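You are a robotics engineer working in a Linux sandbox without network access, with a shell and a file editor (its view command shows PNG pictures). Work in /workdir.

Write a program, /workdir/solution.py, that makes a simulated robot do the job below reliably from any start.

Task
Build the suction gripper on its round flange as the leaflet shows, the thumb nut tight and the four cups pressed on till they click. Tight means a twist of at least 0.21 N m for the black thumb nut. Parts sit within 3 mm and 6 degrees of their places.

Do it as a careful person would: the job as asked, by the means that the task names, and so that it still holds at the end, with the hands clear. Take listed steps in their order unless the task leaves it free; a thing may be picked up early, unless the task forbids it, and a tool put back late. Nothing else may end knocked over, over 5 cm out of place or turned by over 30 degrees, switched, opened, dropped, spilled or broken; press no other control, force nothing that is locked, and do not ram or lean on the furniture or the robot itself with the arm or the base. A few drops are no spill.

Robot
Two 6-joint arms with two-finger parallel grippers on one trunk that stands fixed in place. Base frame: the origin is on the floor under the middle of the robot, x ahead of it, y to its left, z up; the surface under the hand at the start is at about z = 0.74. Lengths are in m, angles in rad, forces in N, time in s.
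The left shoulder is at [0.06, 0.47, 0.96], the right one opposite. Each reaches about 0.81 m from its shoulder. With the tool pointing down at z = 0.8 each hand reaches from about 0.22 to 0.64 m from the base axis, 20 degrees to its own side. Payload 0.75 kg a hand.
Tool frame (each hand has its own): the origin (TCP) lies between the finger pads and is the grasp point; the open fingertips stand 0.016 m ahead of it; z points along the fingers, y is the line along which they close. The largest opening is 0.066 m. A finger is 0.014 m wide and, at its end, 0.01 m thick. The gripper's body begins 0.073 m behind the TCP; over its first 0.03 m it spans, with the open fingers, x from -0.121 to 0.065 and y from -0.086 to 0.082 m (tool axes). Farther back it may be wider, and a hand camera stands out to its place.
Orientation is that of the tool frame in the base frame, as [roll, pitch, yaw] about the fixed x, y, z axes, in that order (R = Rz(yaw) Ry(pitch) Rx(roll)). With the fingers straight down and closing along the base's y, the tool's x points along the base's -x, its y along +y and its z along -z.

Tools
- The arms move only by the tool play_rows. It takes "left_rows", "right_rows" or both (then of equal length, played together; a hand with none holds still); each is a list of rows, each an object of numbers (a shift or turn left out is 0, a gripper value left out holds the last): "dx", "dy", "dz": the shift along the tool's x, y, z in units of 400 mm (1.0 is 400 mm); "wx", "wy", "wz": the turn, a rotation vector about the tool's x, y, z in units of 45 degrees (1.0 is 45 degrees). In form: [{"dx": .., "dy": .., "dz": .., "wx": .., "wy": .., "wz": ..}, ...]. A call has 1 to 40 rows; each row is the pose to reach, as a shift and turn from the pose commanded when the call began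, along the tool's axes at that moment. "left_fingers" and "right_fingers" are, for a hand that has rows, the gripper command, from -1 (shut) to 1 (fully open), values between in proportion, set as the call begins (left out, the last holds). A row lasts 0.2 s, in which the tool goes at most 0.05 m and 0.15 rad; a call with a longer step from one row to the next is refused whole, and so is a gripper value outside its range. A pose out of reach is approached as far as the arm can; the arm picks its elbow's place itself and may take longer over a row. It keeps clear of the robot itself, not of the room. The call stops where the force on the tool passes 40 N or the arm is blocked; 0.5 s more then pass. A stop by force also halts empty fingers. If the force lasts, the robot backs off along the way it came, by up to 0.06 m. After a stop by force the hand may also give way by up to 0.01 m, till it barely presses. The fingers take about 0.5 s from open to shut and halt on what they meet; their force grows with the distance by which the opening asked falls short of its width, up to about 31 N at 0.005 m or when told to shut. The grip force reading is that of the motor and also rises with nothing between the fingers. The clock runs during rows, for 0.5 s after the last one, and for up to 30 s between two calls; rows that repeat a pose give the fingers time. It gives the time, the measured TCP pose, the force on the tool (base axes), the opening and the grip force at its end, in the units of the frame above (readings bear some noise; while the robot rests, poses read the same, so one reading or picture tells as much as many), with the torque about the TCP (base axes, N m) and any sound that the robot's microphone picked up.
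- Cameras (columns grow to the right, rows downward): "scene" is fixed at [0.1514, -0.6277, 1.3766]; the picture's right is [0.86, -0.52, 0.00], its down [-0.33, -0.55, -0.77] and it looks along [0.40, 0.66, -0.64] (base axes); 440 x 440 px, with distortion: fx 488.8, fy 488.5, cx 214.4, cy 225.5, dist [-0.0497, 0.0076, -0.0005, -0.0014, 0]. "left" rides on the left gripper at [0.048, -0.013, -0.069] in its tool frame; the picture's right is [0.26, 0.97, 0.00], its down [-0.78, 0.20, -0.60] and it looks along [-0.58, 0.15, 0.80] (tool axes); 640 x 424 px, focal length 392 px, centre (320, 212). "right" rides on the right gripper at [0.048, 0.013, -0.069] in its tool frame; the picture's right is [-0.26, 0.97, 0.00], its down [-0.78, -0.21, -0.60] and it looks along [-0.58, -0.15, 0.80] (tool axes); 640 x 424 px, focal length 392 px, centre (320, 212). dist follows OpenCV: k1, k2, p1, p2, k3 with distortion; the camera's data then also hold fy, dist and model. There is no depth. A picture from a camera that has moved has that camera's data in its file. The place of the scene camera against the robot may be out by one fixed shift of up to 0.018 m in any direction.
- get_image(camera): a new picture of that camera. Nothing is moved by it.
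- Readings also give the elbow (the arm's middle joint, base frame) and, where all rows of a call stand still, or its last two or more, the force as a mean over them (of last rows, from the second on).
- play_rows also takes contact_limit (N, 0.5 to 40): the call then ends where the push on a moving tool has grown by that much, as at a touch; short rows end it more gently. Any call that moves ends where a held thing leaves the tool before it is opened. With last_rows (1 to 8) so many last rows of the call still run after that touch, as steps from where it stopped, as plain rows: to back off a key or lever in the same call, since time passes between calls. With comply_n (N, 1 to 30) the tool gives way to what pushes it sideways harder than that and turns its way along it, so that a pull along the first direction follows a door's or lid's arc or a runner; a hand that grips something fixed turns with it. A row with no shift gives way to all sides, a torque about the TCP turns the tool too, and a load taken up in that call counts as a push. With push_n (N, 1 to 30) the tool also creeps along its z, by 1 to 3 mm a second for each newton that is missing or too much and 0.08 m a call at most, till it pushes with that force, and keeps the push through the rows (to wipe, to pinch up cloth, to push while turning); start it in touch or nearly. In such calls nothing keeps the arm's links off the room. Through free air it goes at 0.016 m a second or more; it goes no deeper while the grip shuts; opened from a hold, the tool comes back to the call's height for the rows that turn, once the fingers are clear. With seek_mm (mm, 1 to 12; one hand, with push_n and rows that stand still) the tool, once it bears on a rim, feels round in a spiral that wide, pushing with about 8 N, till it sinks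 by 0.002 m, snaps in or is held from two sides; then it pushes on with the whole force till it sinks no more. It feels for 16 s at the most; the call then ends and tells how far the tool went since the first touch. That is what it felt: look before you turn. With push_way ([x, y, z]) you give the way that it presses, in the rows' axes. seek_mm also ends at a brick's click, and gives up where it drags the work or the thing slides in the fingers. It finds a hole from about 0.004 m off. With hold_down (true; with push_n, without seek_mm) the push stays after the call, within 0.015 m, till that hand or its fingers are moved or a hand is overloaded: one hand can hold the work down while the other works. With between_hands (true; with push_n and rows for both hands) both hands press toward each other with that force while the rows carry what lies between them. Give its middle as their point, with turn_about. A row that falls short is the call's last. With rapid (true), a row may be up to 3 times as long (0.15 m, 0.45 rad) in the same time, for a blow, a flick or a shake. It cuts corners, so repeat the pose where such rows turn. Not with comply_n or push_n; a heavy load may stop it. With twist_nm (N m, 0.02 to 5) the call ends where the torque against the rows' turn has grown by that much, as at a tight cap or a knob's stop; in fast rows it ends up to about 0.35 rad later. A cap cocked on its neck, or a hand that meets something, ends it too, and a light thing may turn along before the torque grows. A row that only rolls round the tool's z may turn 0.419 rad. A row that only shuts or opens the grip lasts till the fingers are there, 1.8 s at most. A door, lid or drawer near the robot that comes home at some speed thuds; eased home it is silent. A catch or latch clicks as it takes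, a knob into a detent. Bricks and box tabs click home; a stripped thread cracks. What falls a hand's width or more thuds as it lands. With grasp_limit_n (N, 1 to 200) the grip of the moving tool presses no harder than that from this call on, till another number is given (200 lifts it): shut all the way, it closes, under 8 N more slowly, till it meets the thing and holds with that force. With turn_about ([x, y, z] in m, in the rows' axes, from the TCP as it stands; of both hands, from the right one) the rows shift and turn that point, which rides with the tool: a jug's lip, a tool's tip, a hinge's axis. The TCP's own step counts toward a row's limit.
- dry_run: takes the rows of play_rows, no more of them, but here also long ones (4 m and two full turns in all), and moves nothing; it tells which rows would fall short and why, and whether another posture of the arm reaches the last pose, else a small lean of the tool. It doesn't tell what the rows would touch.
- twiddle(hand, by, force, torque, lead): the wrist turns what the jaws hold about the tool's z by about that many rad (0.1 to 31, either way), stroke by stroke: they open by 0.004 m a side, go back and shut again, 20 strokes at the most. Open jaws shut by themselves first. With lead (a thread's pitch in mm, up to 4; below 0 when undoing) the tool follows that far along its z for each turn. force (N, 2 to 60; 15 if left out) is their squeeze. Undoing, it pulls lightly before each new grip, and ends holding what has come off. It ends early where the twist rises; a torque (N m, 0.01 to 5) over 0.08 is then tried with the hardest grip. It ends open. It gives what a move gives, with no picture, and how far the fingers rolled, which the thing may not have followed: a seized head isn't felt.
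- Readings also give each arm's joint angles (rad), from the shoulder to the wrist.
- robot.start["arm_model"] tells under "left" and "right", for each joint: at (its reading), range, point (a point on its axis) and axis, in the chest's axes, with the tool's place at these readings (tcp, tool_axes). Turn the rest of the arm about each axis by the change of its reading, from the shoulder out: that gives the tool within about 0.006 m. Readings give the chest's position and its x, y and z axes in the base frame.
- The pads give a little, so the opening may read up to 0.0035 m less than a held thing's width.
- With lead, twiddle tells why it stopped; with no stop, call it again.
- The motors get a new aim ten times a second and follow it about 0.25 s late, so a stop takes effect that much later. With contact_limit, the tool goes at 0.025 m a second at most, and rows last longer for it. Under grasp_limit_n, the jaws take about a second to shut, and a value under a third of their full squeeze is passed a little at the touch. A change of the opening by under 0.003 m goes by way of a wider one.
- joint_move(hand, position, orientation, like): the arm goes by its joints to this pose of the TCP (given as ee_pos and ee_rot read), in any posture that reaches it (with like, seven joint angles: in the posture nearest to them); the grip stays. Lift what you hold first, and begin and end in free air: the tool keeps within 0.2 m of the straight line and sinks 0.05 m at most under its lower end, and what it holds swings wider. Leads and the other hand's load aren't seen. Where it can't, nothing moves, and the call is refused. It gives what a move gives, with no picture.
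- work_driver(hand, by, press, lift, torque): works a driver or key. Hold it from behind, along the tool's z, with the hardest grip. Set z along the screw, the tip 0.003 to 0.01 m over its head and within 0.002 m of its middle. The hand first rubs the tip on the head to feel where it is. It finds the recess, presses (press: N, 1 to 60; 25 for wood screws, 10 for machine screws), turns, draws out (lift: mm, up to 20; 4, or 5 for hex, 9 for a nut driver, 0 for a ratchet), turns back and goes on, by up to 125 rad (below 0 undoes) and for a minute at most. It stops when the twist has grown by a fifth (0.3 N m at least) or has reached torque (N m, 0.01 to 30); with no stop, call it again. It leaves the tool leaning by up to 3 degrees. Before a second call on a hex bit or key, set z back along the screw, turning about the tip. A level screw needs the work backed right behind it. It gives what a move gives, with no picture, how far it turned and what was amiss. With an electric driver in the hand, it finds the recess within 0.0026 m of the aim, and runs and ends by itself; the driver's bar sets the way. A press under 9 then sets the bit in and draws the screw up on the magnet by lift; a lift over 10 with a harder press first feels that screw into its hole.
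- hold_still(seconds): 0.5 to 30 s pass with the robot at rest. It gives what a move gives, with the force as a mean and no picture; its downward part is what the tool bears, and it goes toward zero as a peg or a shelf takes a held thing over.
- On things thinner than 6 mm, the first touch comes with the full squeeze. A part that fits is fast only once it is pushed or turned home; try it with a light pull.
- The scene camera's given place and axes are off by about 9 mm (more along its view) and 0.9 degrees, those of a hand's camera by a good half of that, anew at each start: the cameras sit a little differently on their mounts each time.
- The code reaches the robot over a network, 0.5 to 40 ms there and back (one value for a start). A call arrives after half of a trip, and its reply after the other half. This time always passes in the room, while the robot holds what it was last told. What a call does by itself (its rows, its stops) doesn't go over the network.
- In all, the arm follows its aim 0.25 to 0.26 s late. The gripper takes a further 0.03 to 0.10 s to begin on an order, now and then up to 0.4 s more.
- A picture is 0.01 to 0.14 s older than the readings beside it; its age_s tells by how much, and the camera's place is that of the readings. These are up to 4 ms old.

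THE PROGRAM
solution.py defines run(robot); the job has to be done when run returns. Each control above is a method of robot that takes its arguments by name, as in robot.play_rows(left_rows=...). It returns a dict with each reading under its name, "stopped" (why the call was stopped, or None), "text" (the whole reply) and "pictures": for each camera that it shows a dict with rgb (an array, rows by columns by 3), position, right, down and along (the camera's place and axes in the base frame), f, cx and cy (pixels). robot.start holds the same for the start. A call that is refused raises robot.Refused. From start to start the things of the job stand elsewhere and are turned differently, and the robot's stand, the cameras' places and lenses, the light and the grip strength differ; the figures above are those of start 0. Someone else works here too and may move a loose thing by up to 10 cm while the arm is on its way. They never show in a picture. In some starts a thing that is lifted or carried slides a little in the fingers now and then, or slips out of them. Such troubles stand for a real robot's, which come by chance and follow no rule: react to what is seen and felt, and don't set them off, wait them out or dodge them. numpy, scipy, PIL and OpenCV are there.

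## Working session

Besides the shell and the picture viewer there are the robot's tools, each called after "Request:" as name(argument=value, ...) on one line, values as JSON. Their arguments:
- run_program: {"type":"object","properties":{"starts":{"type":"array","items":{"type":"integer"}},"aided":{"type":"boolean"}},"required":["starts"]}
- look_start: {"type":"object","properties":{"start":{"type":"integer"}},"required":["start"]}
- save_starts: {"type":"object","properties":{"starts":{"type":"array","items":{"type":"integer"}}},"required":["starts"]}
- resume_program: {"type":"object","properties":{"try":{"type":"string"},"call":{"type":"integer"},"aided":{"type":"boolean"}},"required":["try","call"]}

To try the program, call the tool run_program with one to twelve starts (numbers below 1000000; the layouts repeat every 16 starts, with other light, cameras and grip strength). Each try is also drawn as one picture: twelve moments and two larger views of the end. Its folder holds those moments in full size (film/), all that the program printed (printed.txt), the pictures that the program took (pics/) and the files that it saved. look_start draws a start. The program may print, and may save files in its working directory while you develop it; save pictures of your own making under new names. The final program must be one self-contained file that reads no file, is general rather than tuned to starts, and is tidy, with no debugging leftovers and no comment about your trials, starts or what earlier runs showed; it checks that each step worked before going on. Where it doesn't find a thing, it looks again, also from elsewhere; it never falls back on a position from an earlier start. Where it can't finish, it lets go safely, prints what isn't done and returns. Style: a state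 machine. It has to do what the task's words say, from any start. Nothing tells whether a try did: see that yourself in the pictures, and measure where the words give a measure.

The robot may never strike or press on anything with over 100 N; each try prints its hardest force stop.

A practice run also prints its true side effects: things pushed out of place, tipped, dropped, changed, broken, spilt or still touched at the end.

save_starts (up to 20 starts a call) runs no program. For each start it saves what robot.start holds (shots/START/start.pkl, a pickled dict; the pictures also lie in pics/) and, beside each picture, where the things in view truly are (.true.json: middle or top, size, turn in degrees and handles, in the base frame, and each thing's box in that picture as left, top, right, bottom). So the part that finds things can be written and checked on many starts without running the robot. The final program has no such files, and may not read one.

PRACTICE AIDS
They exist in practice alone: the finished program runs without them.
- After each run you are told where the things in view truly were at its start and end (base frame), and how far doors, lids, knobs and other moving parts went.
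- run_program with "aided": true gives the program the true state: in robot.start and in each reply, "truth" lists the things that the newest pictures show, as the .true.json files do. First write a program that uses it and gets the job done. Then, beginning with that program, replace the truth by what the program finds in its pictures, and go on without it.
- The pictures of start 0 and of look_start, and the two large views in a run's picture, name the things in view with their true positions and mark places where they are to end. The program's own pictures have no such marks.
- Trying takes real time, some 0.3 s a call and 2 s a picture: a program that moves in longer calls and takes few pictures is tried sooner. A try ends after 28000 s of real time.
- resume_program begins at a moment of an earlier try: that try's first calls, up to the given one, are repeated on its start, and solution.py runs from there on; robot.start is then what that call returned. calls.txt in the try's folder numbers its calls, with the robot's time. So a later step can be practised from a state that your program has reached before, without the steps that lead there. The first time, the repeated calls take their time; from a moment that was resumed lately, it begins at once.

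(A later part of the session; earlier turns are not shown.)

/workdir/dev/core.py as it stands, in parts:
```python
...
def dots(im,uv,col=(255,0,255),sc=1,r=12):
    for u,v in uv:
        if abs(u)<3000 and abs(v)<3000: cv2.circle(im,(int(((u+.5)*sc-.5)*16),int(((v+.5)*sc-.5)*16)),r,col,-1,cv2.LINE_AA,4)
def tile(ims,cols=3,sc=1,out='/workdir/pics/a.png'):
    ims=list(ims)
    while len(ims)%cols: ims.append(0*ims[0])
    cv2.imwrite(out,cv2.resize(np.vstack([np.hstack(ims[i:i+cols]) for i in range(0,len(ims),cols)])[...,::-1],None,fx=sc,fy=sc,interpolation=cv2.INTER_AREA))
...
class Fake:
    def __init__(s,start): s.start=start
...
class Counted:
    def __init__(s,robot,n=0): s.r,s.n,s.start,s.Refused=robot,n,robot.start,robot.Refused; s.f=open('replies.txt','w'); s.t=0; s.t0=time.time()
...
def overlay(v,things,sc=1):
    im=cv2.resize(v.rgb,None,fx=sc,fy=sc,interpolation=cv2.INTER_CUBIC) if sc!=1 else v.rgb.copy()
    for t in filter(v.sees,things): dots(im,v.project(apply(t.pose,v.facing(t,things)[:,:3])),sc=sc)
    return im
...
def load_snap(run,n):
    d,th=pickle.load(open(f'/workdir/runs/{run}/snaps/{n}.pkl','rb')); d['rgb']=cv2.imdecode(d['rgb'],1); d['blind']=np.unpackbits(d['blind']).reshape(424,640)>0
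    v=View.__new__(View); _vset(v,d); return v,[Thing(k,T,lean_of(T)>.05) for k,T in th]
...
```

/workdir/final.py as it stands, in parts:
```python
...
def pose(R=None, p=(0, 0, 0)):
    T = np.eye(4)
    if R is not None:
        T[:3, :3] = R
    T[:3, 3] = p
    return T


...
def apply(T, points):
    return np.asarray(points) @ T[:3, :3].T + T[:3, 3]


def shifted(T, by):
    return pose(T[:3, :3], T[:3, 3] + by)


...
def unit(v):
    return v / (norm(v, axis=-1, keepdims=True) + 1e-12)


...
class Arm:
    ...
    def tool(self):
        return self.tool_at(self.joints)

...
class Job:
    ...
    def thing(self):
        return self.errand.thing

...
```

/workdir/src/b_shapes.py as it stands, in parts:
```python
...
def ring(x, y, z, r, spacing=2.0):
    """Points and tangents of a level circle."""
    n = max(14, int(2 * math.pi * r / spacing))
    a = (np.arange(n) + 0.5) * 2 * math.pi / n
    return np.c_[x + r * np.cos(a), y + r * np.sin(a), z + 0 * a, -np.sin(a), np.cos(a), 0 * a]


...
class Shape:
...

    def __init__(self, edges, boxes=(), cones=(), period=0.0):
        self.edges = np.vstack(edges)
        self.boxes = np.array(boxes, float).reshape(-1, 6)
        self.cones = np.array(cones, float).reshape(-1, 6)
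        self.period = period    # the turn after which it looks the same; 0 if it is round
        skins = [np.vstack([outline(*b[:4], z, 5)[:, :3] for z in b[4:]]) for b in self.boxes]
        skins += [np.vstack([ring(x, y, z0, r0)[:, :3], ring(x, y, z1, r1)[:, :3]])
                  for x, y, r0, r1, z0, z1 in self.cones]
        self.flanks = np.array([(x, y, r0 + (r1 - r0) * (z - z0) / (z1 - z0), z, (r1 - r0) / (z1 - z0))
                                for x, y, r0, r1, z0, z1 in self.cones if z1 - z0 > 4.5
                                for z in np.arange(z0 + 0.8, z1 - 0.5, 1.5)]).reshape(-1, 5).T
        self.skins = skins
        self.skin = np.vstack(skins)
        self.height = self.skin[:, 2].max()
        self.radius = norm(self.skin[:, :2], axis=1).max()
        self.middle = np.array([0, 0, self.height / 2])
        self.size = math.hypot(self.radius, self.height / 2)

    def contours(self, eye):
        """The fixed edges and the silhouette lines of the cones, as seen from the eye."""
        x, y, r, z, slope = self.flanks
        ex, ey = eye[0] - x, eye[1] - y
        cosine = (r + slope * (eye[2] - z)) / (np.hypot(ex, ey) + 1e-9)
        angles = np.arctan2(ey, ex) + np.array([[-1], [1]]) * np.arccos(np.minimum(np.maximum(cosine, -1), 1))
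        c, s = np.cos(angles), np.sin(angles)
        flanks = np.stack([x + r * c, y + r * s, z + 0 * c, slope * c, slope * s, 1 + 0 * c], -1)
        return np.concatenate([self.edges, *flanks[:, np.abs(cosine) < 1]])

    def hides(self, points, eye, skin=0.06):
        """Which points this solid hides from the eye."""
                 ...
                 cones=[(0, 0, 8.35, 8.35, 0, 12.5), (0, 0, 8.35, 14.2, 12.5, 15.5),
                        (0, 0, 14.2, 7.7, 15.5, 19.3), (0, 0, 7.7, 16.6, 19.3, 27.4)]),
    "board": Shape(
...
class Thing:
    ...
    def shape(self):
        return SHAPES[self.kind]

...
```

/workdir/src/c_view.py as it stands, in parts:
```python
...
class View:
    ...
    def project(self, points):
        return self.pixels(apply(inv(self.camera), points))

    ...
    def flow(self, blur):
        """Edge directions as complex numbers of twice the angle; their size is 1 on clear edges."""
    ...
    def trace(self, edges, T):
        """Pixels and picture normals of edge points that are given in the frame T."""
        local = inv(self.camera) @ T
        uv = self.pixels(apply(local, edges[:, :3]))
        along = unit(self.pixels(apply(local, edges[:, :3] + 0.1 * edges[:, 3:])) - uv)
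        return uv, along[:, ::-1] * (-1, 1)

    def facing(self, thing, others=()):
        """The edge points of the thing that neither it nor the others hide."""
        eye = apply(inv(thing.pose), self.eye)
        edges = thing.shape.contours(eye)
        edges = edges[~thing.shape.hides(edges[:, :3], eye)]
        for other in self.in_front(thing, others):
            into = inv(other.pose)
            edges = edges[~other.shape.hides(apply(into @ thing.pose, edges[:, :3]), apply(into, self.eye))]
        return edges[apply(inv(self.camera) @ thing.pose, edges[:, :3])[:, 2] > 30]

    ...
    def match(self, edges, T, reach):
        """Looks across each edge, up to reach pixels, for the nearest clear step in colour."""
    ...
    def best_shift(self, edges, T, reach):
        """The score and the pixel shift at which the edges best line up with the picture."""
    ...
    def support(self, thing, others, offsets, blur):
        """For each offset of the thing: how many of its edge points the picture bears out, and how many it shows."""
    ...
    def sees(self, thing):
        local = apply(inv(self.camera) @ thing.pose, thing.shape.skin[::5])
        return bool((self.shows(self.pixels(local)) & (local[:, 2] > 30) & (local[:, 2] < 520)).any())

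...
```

View /workdir/runs/024_start63/film.png

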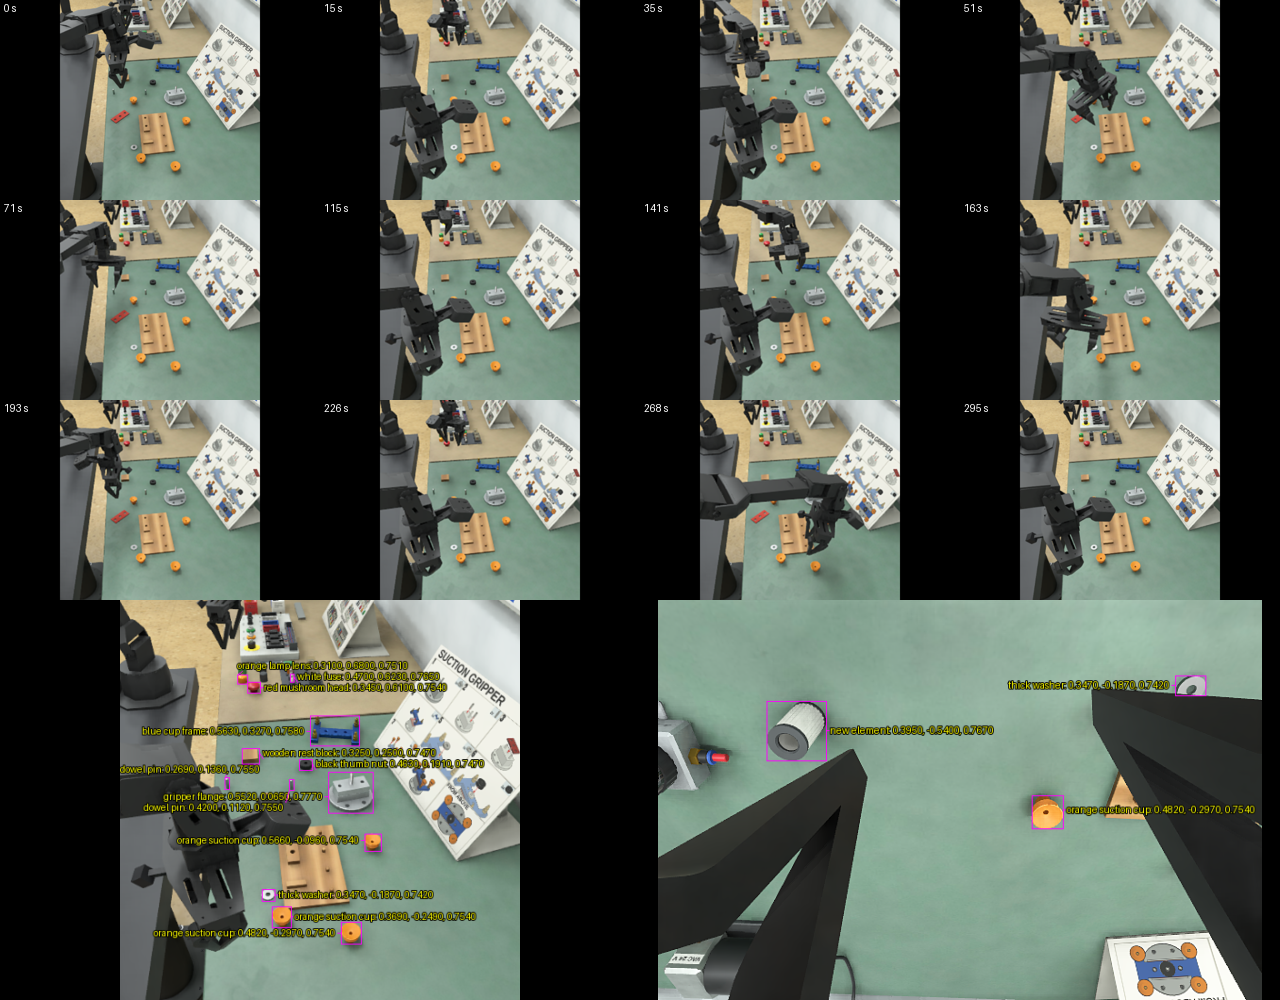

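```bash
cd /workdir; awk '/errand . cup    \(525/{f=1} f' runs/024_start62/log.txt | head -75 | cut -c1-150; ls runs/024_start63/pics | head; cat runs/024_start63/pics/$(ls runs/024_start63/pics | grep json | head -1)
```

```text
  errand l cup    (525,63) cost 4.5 take 3.4 lean 22 open 16 slant 22 -> seat
== approach 423 t 758
  seen True [0.1 0.4 0.1] sup 0.79
     [snap 63]
  seen True [-0.   0.1  0.1] sup 0.79
     [snap 64]
== grasp 427 t 768
    down 10 [-0.2 -0.1 -0.4] fz 1.1
    down 3 [ 0.6 -0.1  1. ] fz 1.2
    down 0 [-0.1  0.5  0.2] fz 1.9
  shut [-0.5  1.1  0.4] F [-0.2  0.9  0.1] M [ 0.07  0.08 -0.05] w 30.6 g 33
== lift 432 t 774
    refit [ 0.  0. -2.] 0.71 0.71
  in hand [-0.086  0.042 -0.02   0.001  0.037  0.   ] w 30.6
     [snap 65]
== aim 435 t 777
== align 435 t 777
    refit [-2.  0.  2.] 0.63 0.65
  in hand [-0.194 -0.028  1.007 -0.     0.047 -0.   ] w 29.9
     [snap 66]
  flange True [-0.21   0.265  0.064  0.009] sup 0.74
    refit [-1.  0.  1.] 0.60 0.62
  in hand [-0.243 -0.059  0.978 -0.001  0.041 -0.   ] w 29.9
     [snap 67]
  flange True [ 0.517 -0.272  0.12  -0.006] sup 0.76
== hover 440 t 790
    down 6 [-0.7  0.5 -1.6] fz 0.6
    down 4 [-0.1 -0.4  0.5] fz -0.6
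    down 2.5 [1.5 0.2 1.3] fz 0.6
    down 2 [-0.1  0.3  1. ] fz 0.3
== insert 445 t 796
  step 0 [ 0.2  0.9 11.8] F [-0.5  0.8  0.8] M [0.07 0.06 0.03] w 29.9 g 31 
  step 0 [ 0.4 -0.2 10.5] F [-1.1  1.5  3.1] M [0.13 0.07 0.04] w 29.9 g 31 
  step 0 [ 1.4 -0.2 10.5] F [-1.5  1.6  4.4] M [-0.09 -0.04 -0.01] w 29.9 g 30 
  step 1 [ 1.5 -0.6 10.3] F [-1.2  2.4  6.3] M [-0.07 -0.11 -0.01] w 29.9 g 30 
  step 2 [ 1.2 -0.5 10.2] F [-1.3  2.4  7.1] M [ 0.06 -0.04  0.02] w 29.9 g 31 
  step 3 [-0.4 -0.3 10.3] F [-1.4  0.8  5.3] M [0.1  0.06 0.05] w 29.9 g 31 
  step 4 [-1.1  0.1  7.1] F [ 1.3 -1.9  1.4] M [0.08 0.09 0.05] w 29.9 g 30 
  step 0 [ 0.2 -0.6  5.2] F [0.5 1.  2.7] M [0.01 0.06 0.04] w 29.9 g 30 
  step 0 [ 0.1 -0.7  2.1] F [-1.5  1.   1.6] M [0.09 0.08 0.03] w 29.9 g 31 
  step 0 [ 0.2 -0.5  0.8] F [-2.2  2.8  3.5] M [0.12 0.08 0.05] w 29.9 g 31 
  step 0 [ 0.6 -0.2  0.4] F [-5.3  4.3  6. ] M [0.03 0.06 0.01] w 29.9 g 31 
  step 1 [ 0.6 -0.1 -0.3] F [-1.8  3.3 10.4] M [-0.02 -0.06  0.  ] w 29.9 g 31 
  step 2 [ 1.2 -0.2 -0.5] F [ 0.  -0.4 15. ] M [0.08 0.   0.  ] w 29.9 g 31 
  step 3 [ 0.8 -0.1 -0.5] F [-0.8 -0.9 18.1] M [0.05 0.04 0.02] w 29.9 g 30 
  step 4 [ 0.3 -0.  -0.7] F [ 0.9 -0.6 23.5] M [-0.24 -0.17 -0.02] w 29.9 g 31 
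== draw_out 460 t 828
== align 462 t 831
    refit [-2.  0.  2.] 0.64 0.68
  in hand [-0.13  -0.022  0.958  0.001  0.05   0.   ] w 29.9
     [snap 68]
  flange True [-3.687  4.431  0.003  0.037] sup 0.72
    refit [-2.  0.  2.] 0.60 0.63
  in hand [-0.099 -0.036  1.089  0.     0.053  0.   ] w 29.9
     [snap 69]
  flange True [-0.005  0.118  0.032  0.001] sup 0.73
== hover 466 t 834
    down 6 [-0.6  0.3 -1.2] fz 1.1
    down 4 [ 0.1 -0.1 -0. ] fz 0.7
    down 2.5 [ 0.8 -0.2  0.9] fz 1.5
    down 2 [-1.4 -0.  -0.6] fz 1.7
    down 2 [-0.3  0.9 -0.1] fz -0.8
    down 2 [-0.2  0.2 -0.1] fz -1.0
== insert 473 t 841
  step 0 [ 0.9 -1.1 10.1] F [-2.4  1.8  0.9] M [0.07 0.03 0.05] w 29.9 g 30 
  step 0 [ 1.1 -0.7 10. ] F [-3.3  2.4  3. ] M [-0.13 -0.03  0.01] w 29.9 g 30 
  step 0 [ 1.2 -0.4  9.9] F [-3.9  2.9  4.3] M [-0.14 -0.01  0.  ] w 29.9 g 31 
  step 1 [2.5 0.9 9.8] F [-0.2  0.6  7.5] M [0.11 0.06 0.03] w 29.9 g 30 
  step 2 [2.6 0.6 9.8] F [-2.4  3.   6.2] M [-0.11 -0.14 -0.04] w 29.9 g 30 
  step 3 [2.4 0.8 9.8] F [-0.3 -0.6  6.9] M [0.09 0.12 0.04] w 29.9 g 31 
  step 4 [1.2 0.8 9.8] F [-2.8  3.1  2.2] M [-0.11 -0.05 -0.02] w 29.9 g 30 
  step 0 [1.2 0.8 9.8] F [ 0.2 -0.3  5. ] M [0.05 0.03 0.02] w 29.9 g 30 
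  step 1 [ 0.8 -2.   7. ] F [-1.4 -0.3  3.1] M [0.05 0.07 0.04] w 29.9 g 30 
  step 0 [ 0.4 -0.1  6.1] F [-1.2  0.3  4. ] M [ 0.01  0.01 -0.01] w 29.9 g 30 
  step 0 [ 0.3 -0.5  3.9] F [-0.8 -0.1  2.7] M [ 0.07  0.   -0.03] w 29.9 g 30 
000_left.json
000_left.png
000_right.json
000_right.png
000_scene.json
000_scene.png
005_left.json
005_left.png
007_left.json
007_left.png
{"position": [0.3111, 0.2049, 1.1141], "right": [-0.2547, 0.967, 0.0089], "down": [0.7805, 0.2001, 0.5922], "along": [0.571, 0.1577, -0.8057], "f": 392.3, "cx": 320.0, "cy": 212.0, "age_s": 0.035}
```

```bash
cd /workdir; awk '/errand . cup    \(528/{f=1} f' runs/024_start62/log.txt | head -120 | cut -c1-150
```

```text
  errand l cup    (528,65) cost 2.7 take 1.7 lean 22 open 16 slant 22 -> seat
== approach 619 t 1093
  seen True [0.  0.2 0.1] sup 0.80
     [snap 80]
  seen True [ 0.1 -0.1  0.1] sup 0.75
     [snap 81]
== grasp 623 t 1102
    down 10 [ 0.1 -1.4 -0.4] fz 2.6
    down 3 [-0.6  0.  -0.2] fz 1.9
    down 0 [-0.5 -0.4 -0.1] fz 1.3
  shut [ 0.8 -1.5  1.2] F [-1.2  1.3  0.1] M [-0.07 -0.07 -0.01] w 30.7 g 32
== lift 628 t 1108
    refit [-1.  0.  0.] 0.59 0.69
  in hand [-0.667 -0.035 -0.657  0.002 -0.012 -0.001] w 30.7
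     [snap 82]
== aim 631 t 1110
== align 631 t 1110
    refit [-1.  0.  0.] 0.73 0.74
  in hand [-0.535 -0.075 -0.528  0.004  0.008 -0.002] w 30.7
     [snap 83]
  flange True [-3.759  5.222 -0.014  0.039] sup 0.58
    refit [-1.  0.  0.] 0.73 0.75
  in hand [-0.477 -0.063 -0.564  0.003  0.008 -0.001] w 30.7
     [snap 84]
  flange True [ 0.524  0.037 -0.048 -0.007] sup 0.63
== hover 635 t 1118
    down 6 [ 0.  -1.8  0.6] fz 2.1
    down 4 [-0.9 -0.2 -1.2] fz 1.1
    down 2.5 [0.4 0.2 0.3] fz -0.1
== insert 639 t 1122
  step 0 [-0.1 -0.1 12.3] F [-0.2  0.1  1.2] M [ 0.06  0.02 -0.04] w 30.7 g 33 
  step 0 [0.2 0.1 9.6] F [-0.2 -0.6  2.3] M [ 0.02  0.16 -0.01] w 30.7 g 33 
  step 0 [-0.4 -0.1  7.1] F [-1.7  0.6  1. ] M [ 0.08  0.07 -0.03] w 30.7 g 33 
  step 0 [ 0.8 -0.2  4.8] F [0.4 0.5 2.2] M [ 0.04  0.09 -0.04] w 30.7 g 33 
  step 0 [-0.   0.6  1.9] F [-0.9 -0.8  1.8] M [ 0.   -0.01  0.02] w 30.7 g 33 
  step 0 [ 0.8 -0.2  0.7] F [0.1 0.3 2.7] M [ 0.07  0.12 -0.08] w 30.7 g 33 
  step 0 [ 0.5  0.5 -0.5] F [-1.   1.1  3.8] M [-0.11 -0.22  0.  ] w 30.7 g 33 heard: snap
== release 646 t 1129
  work [ 0.026  0.173 -0.257  0.007] sup 0.78
     [snap 85]
     [snap 86]
     [snap 87]
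    refit [0. 0. 2.] 0.80 0.80
    height [ 0.051  0.08  -0.229 -0.     0.003  0.   ] sup 0.80
  CHECK [('cup', np.float64(-0.2))]
== choose 656 t 1146
     [snap job 10]
  errand l cup    (352,-62) cost 5.7 take 2.8 lean 34 open 16 slant 37 -> seat
== approach 656 t 1146
  seen True [ 2.6  0.6 -0.3] sup 0.79
     [snap 88]
  seen True [1.3 0.9 0.1] sup 0.75
     [snap 89]
  seen True [ 0.4  0.1 -0.3] sup 0.74
     [snap 90]
== grasp 662 t 1158
    down 10 [ 0.1  0.1 -0.1] fz 2.1
    down 3 [ 0.2  0.1 -0.5] fz 1.8
    down 0 [0.6 0.4 0.3] fz 2.1
  shut [1.4 0.8 1.5] F [-0.2  0.   0. ] M [-0.03  0.   -0.02] w 30.5 g 32
== lift 667 t 1164
    refit [ 0.  0. -2.] 0.69 0.68
  in hand [ 0.157  0.062 -0.774  0.001  0.043  0.001] w 30.5
     [snap 91]
== aim 670 t 1166
== align 670 t 1166
    refit [ 0.  0. -3.] 0.68 0.70
  in hand [ 0.399  0.026 -1.229  0.     0.047  0.   ] w 30.5
     [snap 92]
  flange True [-0.672  0.234 -0.051  0.004] sup 0.83
    refit [ 0.  0. -3.] 0.68 0.70
  in hand [ 0.373  0.032 -1.181  0.     0.047  0.   ] w 30.5
     [snap 93]
  flange True [ 0.45   0.023 -0.039 -0.001] sup 0.82
== hover 674 t 1176
    down 6 [-0.1 -0.7 -0.3] fz 1.0
    down 4 [ 0.4  0.1 -0.9] fz 1.6
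== insert 677 t 1179
  step 0 [ 1.1 -0.1 12. ] F [-0.4 -0.6  1.9] M [0.12 0.01 0.06] w 30.5 g 33 
  step 0 [ 0.7  0.7 10.2] F [ 0.3 -1.1  0. ] M [-0.07  0.05  0.  ] w 30.5 g 33 
  step 0 [-0.1  0.4  8.3] F [-1.   1.   3.7] M [0.02 0.05 0.02] w 30.5 g 33 
  step 0 [0.  0.3 8.3] F [-0.8  1.1  5. ] M [0.09 0.02 0.07] w 30.5 g 33 
  step 1 [0.6 0.2 8.3] F [-0.5  0.3  6.7] M [0.08 0.   0.05] w 30.5 g 32 
  step 2 [ 0.4 -1.3  5.5] F [-0.3  0.   1.1] M [0.02 0.01 0.03] w 30.5 g 32 
  step 0 [-0.3  0.3  4.6] F [-1.4  1.3  2.5] M [0.   0.01 0.  ] w 30.4 g 33 
  step 0 [ 0.2 -0.4  0.7] F [-0.8  0.1  1.8] M [ 0.09 -0.02  0.06] w 30.5 g 33 
  step 0 [-0.1 -0.4 -1.2] F [-1.   1.5  2. ] M [ 0.07 -0.01  0.08] w 30.5 g 34 
  step 0 [-0.2  0.2 -2.1] F [-2.2  2.5  4.9] M [ 0.04 -0.02  0.1 ] w 30.5 g 33 
  step 1 [ 0.7  0.4 -2.4] F [-0.9  0.3 13.5] M [ 0.07 -0.01  0.03] w 30.5 g 33 
  step 2 [ 0.6  0.6 -2.4] F [-2.4  1.6 16. ] M [ 0.06 -0.03  0.04] w 30.5 g 33 
  step 3 [ 1.4 -0.4 -2.8] F [ 0.  -1.2 19.4] M [-0.03 -0.03  0.05] w 30.4 g 33 
  step 4 [ 1.7 -0.7 -3.1] F [ 0.2 -1.  23.3] M [-0.16 -0.02 -0.04] w 30.4 g 33 
== draw_out 691 t 1206
== align 693 t 1208
    refit [ 0.  0. -3.] 0.67 0.70
  in hand [ 0.32   0.021 -1.256  0.     0.044  0.   ] w 30.5
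     [snap 94]
  flange True [ 0.214  2.796 -0.007 -0.001] sup 0.84
    refit [ 0.  0. -3.] 0.68 0.70
  in hand [ 0.344  0.02  -1.283  0.     0.045  0.   ] w 30.5
     [snap 95]
  flange True [-0.012  0.02  -0.034 -0.004] sup 0.83
== hover 697 t 1211
    down 6 [-1.   0.2 -1.2] fz 0.5
    down 4 [ 0.6 -0.5  0.1] fz 1.8
    down 2.5 [0.5 0.2 0.3] fz 1.2
    down 2 [ 0.3 -0.1  0.6] fz -0.1
== insert 702 t 1217
  step 0 [ 1.4  0.5 11.4] F [0.4 1.  0.7] M [-0.07 -0.03 -0.03] w 30.5 g 33 
  step 0 [ 0.2 -0.6  9.3] F [0.1 0.  1.8] M [-0.03 -0.04 -0.02] w 30.5 g 33 
  step 0 [ 0.  -0.3  8.2] F [-1.8  4.2  4.8] M [-0.02  0.    0.  ] w 30.5 g 33 
  step 0 [ 0.2 -0.3  8.2] F [-1.8  2.7  4.9] M [0.02 0.01 0.03] w 30.5 g 33 
  step 1 [ 1.  -0.7  7.3] F [0.3 0.3 3.5] M [ 0.06 -0.06 -0.01] w 30.4 g 33 
  step 0 [ 0.9 -0.3  5.6] F [0.4 0.9 2.8] M [0.07 0.02 0.1 ] w 30.4 g 33 
  step 0 [ 1.4 -0.4  4.7] F [0.1 0.1 4.7] M [-0.15  0.   -0.08] w 30.4 g 33 
  step 1 [-1.8 -1.6 -2.1] F [0.6 0.8 5.3] M [-0.04 -0.06 -0.01] w 30.4 g 33 
  step 0 [-0.5 -0.7 -2.3] F [-4.4  3.4  8.4] M [0.01 0.1  0.03] w 30.5 g 33 
  step 1 [-0.1 -0.5 -2.4] F [-1.7  3.2 14.3] M [ 0.01 -0.08  0.02] w 30.5 g 33 
  step 2 [ 0.6 -0.9 -2.5] F [-0.4 -0.4 14.5] M [0.09 0.01 0.11] w 30.5 g 33 
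  step 3 [ 0.6 -1.  -2.5] F [-0.3  0.1 20.1] M [-0.04 -0.02  0.03] w 30.4 g 32 
```

```bash
cd /workdir/dev; export OMP_NUM_THREADS=1 OPENBLAS_NUM_THREADS=1; cat > h1.py <<'E'
from core import *
import sys
ims=[]
for a in sys.argv[1:]:
  run,ns=a.split(':')
  for n in ns.split(','):
    v,th=load_snap(run,int(n)); t=th[-1]
    c=v.project(t.middle).astype(int); im=overlay(v,[t],3); r=105
    c=np.clip(c,r,v.size-r); ims.append(im[(c[1]-r)*3:(c[1]+r)*3,(c[0]-r)*3:(c[0]+r)*3])
tile(ims,3,.8)
E
python3 h1.py 024_start62:65,66,69,83,92,95
```

```text
(no output)
```

View /workdir/pics/a.png

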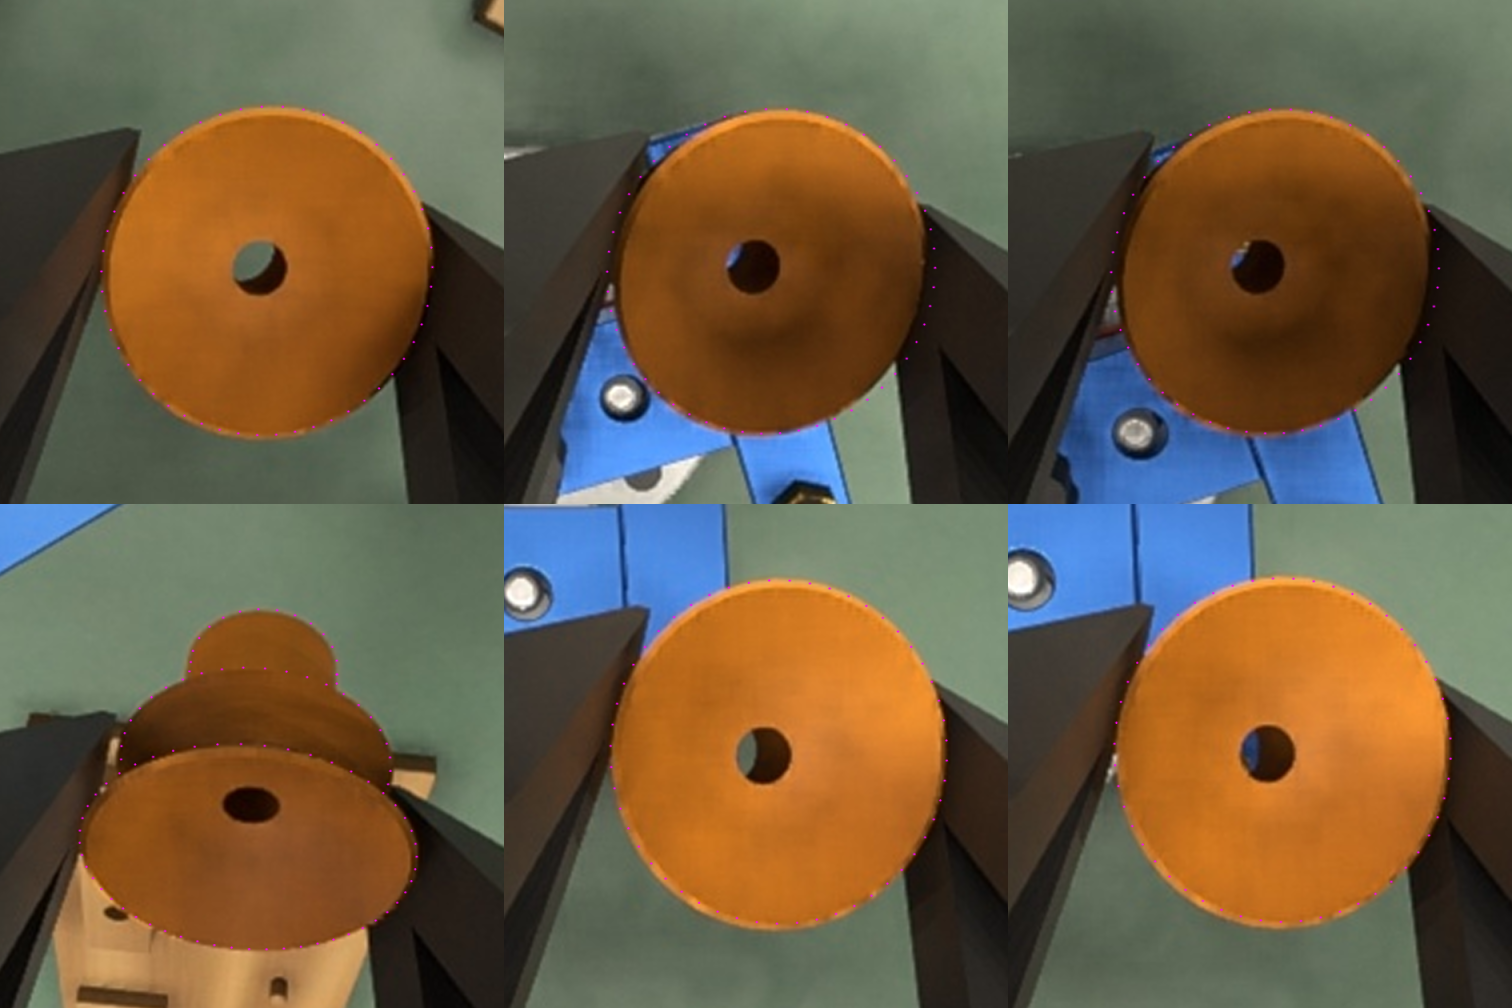

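```bash
cd /workdir/dev; export OMP_NUM_THREADS=1 OPENBLAS_NUM_THREADS=1; cat > h2.py <<'E'
from core import *
import sys,re
from scipy.optimize import least_squares
for run,ns in (('023_start53',(84,85,86,92,93,100,101,109,110)),('024_start62',(63,64,80,81,82,83,84,65,66,92))):
  for n in ns:
    v,th=load_snap(run,n)
    cups=[t for t in th if t.kind=='cup']; t=min(cups,key=lambda t:norm(t.middle-v.eye))
    e=apply(inv(t.pose),v.eye); ang=math.degrees(math.atan2(norm(e[:2]),e[2]-20))
    best=max(((v.best_shift(ring(0,0,z,r,.5),t.pose,0)[0]/len(ring(0,0,z,r,.5)),r,z) for r in np.arange(2.4,4.2,.2) for z in np.arange(16,25,.25)))
    _,r,z=best
    for it in range(3):
        m=v.match(ring(0,0,z,r,.5),t.pose,2)
        if len(m.points)<8: break
        dirs=unit(m.points*(1,1,0))
        def res(p):
            P=dirs*p[0]+UP*p[1]; return ((v.project(apply(t.pose,P))-m.found)*m.normals).sum(1)
        s=least_squares(res,[r,z],loss='soft_l1',f_scale=.5); r,z=s.x
    print(run,n,'dist %.0f ang %.0f'%(norm(e),ang),'score %.2f'%best[0],'r %.2f z %.2f'%(r,z),'rms %.2f'%np.sqrt(np.mean(s.fun**2)))
E
python3 h2.py
```

```text
023_start53 84 dist 103 ang 32 score nan r 2.17 z 17.15 rms 0.74
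023_start53 85 dist 102 ang 32 score nan r 2.28 z 15.89 rms 0.98
023_start53 86 dist 103 ang 31 score nan r 2.63 z 15.41 rms 1.17
023_start53 92 dist 102 ang 33 score nan r 2.80 z 15.14 rms 1.07
023_start53 93 dist 102 ang 33 score nan r 1.93 z 16.97 rms 0.94
023_start53 100 dist 99 ang 44 score nan r 2.65 z 15.97 rms 1.01
023_start53 101 dist 99 ang 44 score nan r 2.36 z 15.73 rms 0.71
023_start53 109 dist 99 ang 46 score nan r 2.40 z 16.00 rms 0.71
023_start53 110 dist 99 ang 46 score nan r 2.40 z 16.00 rms 0.71
024_start62 63 dist 173 ang 7 score nan r 2.78 z 20.02 rms 0.13
024_start62 64 dist 146 ang 8 score nan r 2.44 z 14.90 rms 0.72
024_start62 80 dist 169 ang 40 score nan r 1.61 z 17.17 rms 0.94
024_start62 81 dist 140 ang 44 score nan r 2.45 z 15.00 rms 0.71
024_start62 82 dist 112 ang 49 score nan r 2.47 z 15.77 rms 0.73
024_start62 83 dist 113 ang 50 score nan r 2.70 z 15.67 rms 0.89
024_start62 84 dist 113 ang 50 score nan r 2.72 z 15.75 rms 0.77
024_start62 65 dist 121 ang 13 score nan r 2.27 z 17.57 rms 0.87
024_start62 66 dist 122 ang 13 score nan r 2.24 z 16.24 rms 1.05
024_start62 92 dist 119 ang 11 score nan r 3.00 z 16.95 rms 0.78/workdir/src/c_view.py:190: RuntimeWarning: invalid value encountered in divide
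  scores *= 1 - 0.08 * (steps[:, None] ** 2 + steps ** 2) / reach ** 2
```

```bash
cd /workdir/dev; export OMP_NUM_THREADS=1 OPENBLAS_NUM_THREADS=1; python3 - <<'E'
s=open('h2.py').read()
s=s.replace("best=max(((v.best_shift(ring(0,0,z,r,.5),t.pose,0)[0]/len(ring(0,0,z,r,.5)),r,z) for r in np.arange(2.4,4.2,.2) for z in np.arange(16,25,.25)))",
"""def sc(r,z):
        uv,nn=v.trace(ring(0,0,z,r,.5),t.pose); return (v.at(v.flow(1.0),uv)*(nn[:,0]-1j*nn[:,1])**2).real.mean()
    best=max(((sc(r,z),r,z) for r in np.arange(2.4,4.2,.2) for z in np.arange(16,25,.25)))""")
open('h2.py','w').write(s)
E
python3 h2.py
```

```text
023_start53 84 dist 103 ang 32 score 0.97 r 2.94 z 20.38 rms 0.28
023_start53 85 dist 102 ang 32 score 0.96 r 2.93 z 20.30 rms 0.34
023_start53 86 dist 103 ang 31 score 0.96 r 2.91 z 20.41 rms 0.44
023_start53 92 dist 102 ang 33 score 0.95 r 2.95 z 20.17 rms 0.28
023_start53 93 dist 102 ang 33 score 0.97 r 2.94 z 20.24 rms 0.25
023_start53 100 dist 99 ang 44 score 0.97 r 2.89 z 20.08 rms 0.66
023_start53 101 dist 99 ang 44 score 0.94 r 2.96 z 20.16 rms 0.88
023_start53 109 dist 99 ang 46 score 0.94 r 2.97 z 20.17 rms 0.18
023_start53 110 dist 99 ang 46 score 0.94 r 2.96 z 20.17 rms 0.21
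024_start62 63 dist 173 ang 7 score 0.96 r 2.78 z 20.04 rms 0.13
024_start62 64 dist 146 ang 8 score 0.96 r 2.83 z 20.14 rms 0.13
024_start62 80 dist 169 ang 40 score 0.94 r 2.85 z 20.12 rms 0.08
024_start62 81 dist 140 ang 44 score 0.94 r 2.87 z 20.11 rms 0.12
024_start62 82 dist 112 ang 49 score 0.93 r 2.88 z 20.30 rms 0.24
024_start62 83 dist 113 ang 50 score 0.95 r 2.85 z 20.15 rms 0.13
024_start62 84 dist 113 ang 50 score 0.95 r 2.85 z 20.19 rms 0.13
024_start62 65 dist 121 ang 13 score 0.88 r 2.88 z 21.01 rms 0.66
024_start62 66 dist 122 ang 13 score 0.60 r 2.24 z 16.31 rms 1.04
024_start62 92 dist 119 ang 11 score 0.92 r 3.00 z 16.92 rms 0.77
```

```bash
cd /workdir; export OMP_NUM_THREADS=1 OPENBLAS_NUM_THREADS=1; cat > dev/ed.py <<'E'
def sub(f,a,b,n=1):
    f='/workdir/src/'+{'A':'a_math','B':'b_shapes','C':'c_view','F':'f_arm','G':'g_scene','H':'h_plan','K':'k_job'}[f]+'.py'
    s=open(f).read(); assert s.count(a)==n,(f,a,s.count(a)); open(f,'w').write(s.replace(a,b))
def cut(f,a,b,new):
    f='/workdir/src/'+{'A':'a_math','B':'b_shapes','C':'c_view','F':'f_arm','G':'g_scene','H':'h_plan','K':'k_job'}[f]+'.py'
    s=open(f).read(); assert s.count(a)==1,(a,s.count(a)); i=s.index(a); j=s.index(b,i); open(f,'w').write(s[:i]+new+s[j:])
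E
cd dev; python3 - <<'E'
from ed import *
sub('B','def __init__(self, edges, boxes=(), cones=(), period=0.0):\n        self.edges = np.vstack(edges)\n','def __init__(self, edges, boxes=(), cones=(), period=0.0, bore=np.zeros((0, 6))):\n        self.edges = np.vstack(edges)\n        self.bore = bore        # an edge at the bottom of a funnel in its top\n')
sub('B','"""The fixed edges and the silhouette lines of the cones, as seen from the eye."""','"""The fixed edges and the silhouette lines of the cones that the eye sees."""')
sub('B','        return np.concatenate([self.edges, *flanks[:, np.abs(cosine) < 1]])\n','''        edges = np.concatenate([self.edges, *flanks[:, np.abs(cosine) < 1]])
        return np.concatenate([edges[~self.hides(edges[:, :3], eye)],
                               self.bore[unit(eye - self.bore[:, :3])[:, 2] > 0.6]])
''')
sub('B','(0, 0, 7.7, 16.6, 19.3, 27.4)]),','(0, 0, 7.7, 16.6, 19.3, 27.4)],\n                 bore=ring(0, 0, 20.15, 2.9, 0.8)),')
sub('C','''        eye = apply(inv(thing.pose), self.eye)
        edges = thing.shape.contours(eye)
        edges = edges[~thing.shape.hides(edges[:, :3], eye)]
''','''        edges = thing.shape.contours(apply(inv(thing.pose), self.eye))
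''')
E
cat > h3.py <<'E'
from core import *
import sys,re
# in-hand cups: broad search, relative to the pose that the run used
for a in sys.argv[1:]:
  run,ns=a.split(':')
  for n in ns.split(','):
    v,th=load_snap(run,int(n)); t=th[-1]; T0=t.pose.copy(); A=v.tool[:3,:3]; res=[]
    s0=support(t,[v],[t])[0]
    for tilt in np.arange(-.3,.31,.06):
        piv=apply(T0,(0,0,27)); T=pose(None,piv)@pose(rot(A[:,1]*tilt))@pose(None,-piv)@T0; t.pose=T
        S=np.array([(x,0,z) for x in np.arange(-4.,5,.5) for z in np.arange(-8.,11)])@A.T
        sc=support(t,[v],[t],S,2.0); t.pose=shifted(T,S[sc.argmax()])
        fit(t,[v],[t],np.array([3,1,5,.1,.2,.01]),axes=A); res.append((support(t,[v],[t])[0],t.pose.copy()))
    s,T=max(res,key=lambda r:r[0]); g=gap(inv(v.tool)@T0,inv(v.tool)@T)
    print(run,n,'sup %.2f -> %.2f'%(s0,s),'neck',g[:3].round(1),'tilt',np.degrees(g[3:]).round(1),'w %.1f'%v.opening)
E
python3 h3.py 024_start62:65,66,67,69,82,83,84,91,92,95 023_start53:84,85,93,101,110
```

```text
024_start62 65 sup 0.74 -> 0.75 neck [-1.1 -0.4 -0.6] tilt [ 1.4 -2.6 -0.1] w 30.6
024_start62 66 sup 0.55 -> 0.69 neck [-2.9 -0.7  1.8] tilt [ 2.2 -3.1  0. ] w 29.9
024_start62 67 sup 0.53 -> 0.67 neck [-3.2 -0.7  1.8] tilt [ 2.4 -3.5 -0.1] w 29.9
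024_start62 69 sup 0.55 -> 0.68 neck [-2.8 -0.7  1.8] tilt [ 2.3 -2.8 -0.1] w 29.9
024_start62 82 sup 0.66 -> 0.74 neck [ 0.  -0.2 -0.3] tilt [0.8 1.  0. ] w 30.7
024_start62 83 sup 0.78 -> 0.78 neck [-0.3 -0.2  0.1] tilt [ 0.8 -0.1 -0. ] w 30.7
024_start62 84 sup 0.78 -> 0.79 neck [-0.3 -0.2  0.2] tilt [ 0.8 -0.2 -0. ] w 30.7
024_start62 91 sup 0.64 -> 0.69 neck [-0.2 -0.9  1.3] tilt [2.4 1.8 0.2] w 30.5
024_start62 92 sup 0.67 -> 0.74 neck [ 1.1 -1.   2. ] tilt [2.5 5.4 0.3] w 30.5
024_start62 95 sup 0.70 -> 0.75 neck [ 0.3 -1.   0.9] tilt [ 2.6  2.4 -0.1] w 30.5
023_start53 84 sup 0.75 -> 0.76 neck [-0.   0.4 -0.5] tilt [-1.1 -0.2 -0. ] w 29.9
023_start53 85 sup 0.73 -> 0.76 neck [ 0.1  0.3 -0.3] tilt [-0.7  0.2  0. ] w 29.9
023_start53 93 sup 0.77 -> 0.78 neck [ 0.  -0.2  0. ] tilt [ 0.4  0.1 -0. ] w 30.1
023_start53 101 sup 0.67 -> 0.73 neck [-0.  -0.8  0.1] tilt [ 1.8  0.1 -0.1] w 30.1
023_start53 110 sup 0.74 -> 0.75 neck [-0.1  0.2  0.1] tilt [-0.6  0.2 -0. ] w 30.2
```

```bash
cd /workdir/dev; export OMP_NUM_THREADS=1 OPENBLAS_NUM_THREADS=1; cat > h3.py <<'E'
from core import *
import sys,re
ims=[]
for a in sys.argv[1:]:
  run,ns=a.split(':')
  for n in ns.split(','):
    v,th=load_snap(run,int(n)); t=th[-1]; T0=t.pose.copy(); A=v.tool[:3,:3]; res=[]
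    s0=support(t,[v],[t])[0]; cand=[]
    for tx in np.arange(-.36,.37,.09):
      for tilt in np.arange(-.36,.37,.09):
        piv=apply(T0,(0,0,27)); T=pose(None,piv)@pose(rot(A[:,1]*tilt+A[:,0]*tx))@pose(None,-piv)@T0; t.pose=T
        S=np.array([(x,y,z) for x in np.arange(-4.,5,1) for y in (-.5,0,.5) for z in np.arange(-8.,11)])@A.T
        sc=support(t,[v],[t],S,2.0); cand.append((sc.max(),shifted(T,S[sc.argmax()])))
    for _,T in sorted(cand,key=lambda c:-c[0])[:8]:
        t.pose=T; fit(t,[v],[t],np.array([3,1,5,.2,.2,.2]),axes=A); res.append((support(t,[v],[t])[0],t.pose.copy()))
    s,T=max(res,key=lambda r:r[0]); g=gap(inv(v.tool)@T0,inv(v.tool)@T); t.pose=T
    print(run,n,'sup %.2f -> %.2f'%(s0,s),'neck',g[:3].round(1),'axis',np.degrees(np.cross(A.T@T0[:3,2],A.T@T[:3,2])).round(1),'lip',apply(inv(v.tool)@T,(0,0,27)).round(1),'w %.1f'%v.opening)
    c=v.project(t.middle).astype(int); im=cv2.resize(v.rgb,None,fx=3,fy=3,interpolation=cv2.INTER_CUBIC); dots(im,v.project(apply(T,v.facing(t)[:,:3])),(0,255,255),3,24); r=105
    c=np.clip(c,r,v.size-r); ims.append(im[(c[1]-r)*3:(c[1]+r)*3,(c[0]-r)*3:(c[0]+r)*3])
tile(ims[:6],3,.8)
E
python3 h3.py 024_start62:65,66,69,91,92,95,82,83 023_start53:84,85,93,101,110
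```

```text
024_start62 65 sup 0.74 -> 0.75 neck [-1.  -0.5 -0.6] axis [ 1.3 -2.4  0.5] lip [2.1 0.2 3.3] w 30.6
024_start62 66 sup 0.55 -> 0.75 neck [-1.5 -5.5 -0.9] axis [11.4 -3.5  4.1] lip [1.5 0.2 4.7] w 29.9
024_start62 69 sup 0.55 -> 0.74 neck [-1.  -5.5 -1.2] axis [11.4 -3.   4. ] lip [1.7 0.2 4.3] w 29.9
024_start62 91 sup 0.64 -> 0.75 neck [ 1.  -6.1 -2.5] axis [11.  -0.6  7.7] lip [4.2 0.3 0.3] w 30.5
024_start62 92 sup 0.67 -> 0.77 neck [ 1.8 -5.  -1.9] axis [9.1 1.7 6.4] lip [ 4.3  0.3 -0.5] w 30.5
024_start62 95 sup 0.70 -> 0.78 neck [ 1.9 -3.7 -1.4] axis [6.6 2.8 4.6] lip [ 4.2  0.1 -0.5] w 30.5
024_start62 82 sup 0.66 -> 0.72 neck [ 0.1 -0.6 -0.5] axis [ 0.8  0.9 -0.3] lip [ 2.5 -0.2  2.6] w 30.7
024_start62 83 sup 0.78 -> 0.78 neck [-0.2 -0.2  0.1] axis [ 0.7 -0.1 -0.3] lip [2.3 0.2 3.4] w 30.7
023_start53 84 sup 0.75 -> 0.77 neck [-0.2  0.2 -0.1] axis [-0.8 -0.2  0. ] lip [ 1.8 -0.2  3.1] w 29.9
023_start53 85 sup 0.73 -> 0.73 neck [ 0.4 -0.4  0.2] axis [ 1.5  2.1 -0. ] lip [1.4 0.3 3.2] w 29.9
023_start53 93 sup 0.77 -> 0.79 neck [-0.1 -0.4  0.1] axis [ 0.6  0.  -0. ] lip [ 0.6 -0.1  2.4] w 30.1
023_start53 101 sup 0.67 -> 0.73 neck [ 0.1 -0.9  0. ] axis [ 1.8  0.3 -0.5] lip [ 1.3 -0.1  2.9] w 30.1
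023_start53 110 sup 0.74 -> 0.75 neck [-0.2  0.2  0.1] axis [-0.8 -0.1  0.2] lip [ 0.7 -0.2  2.2] w 30.2
```

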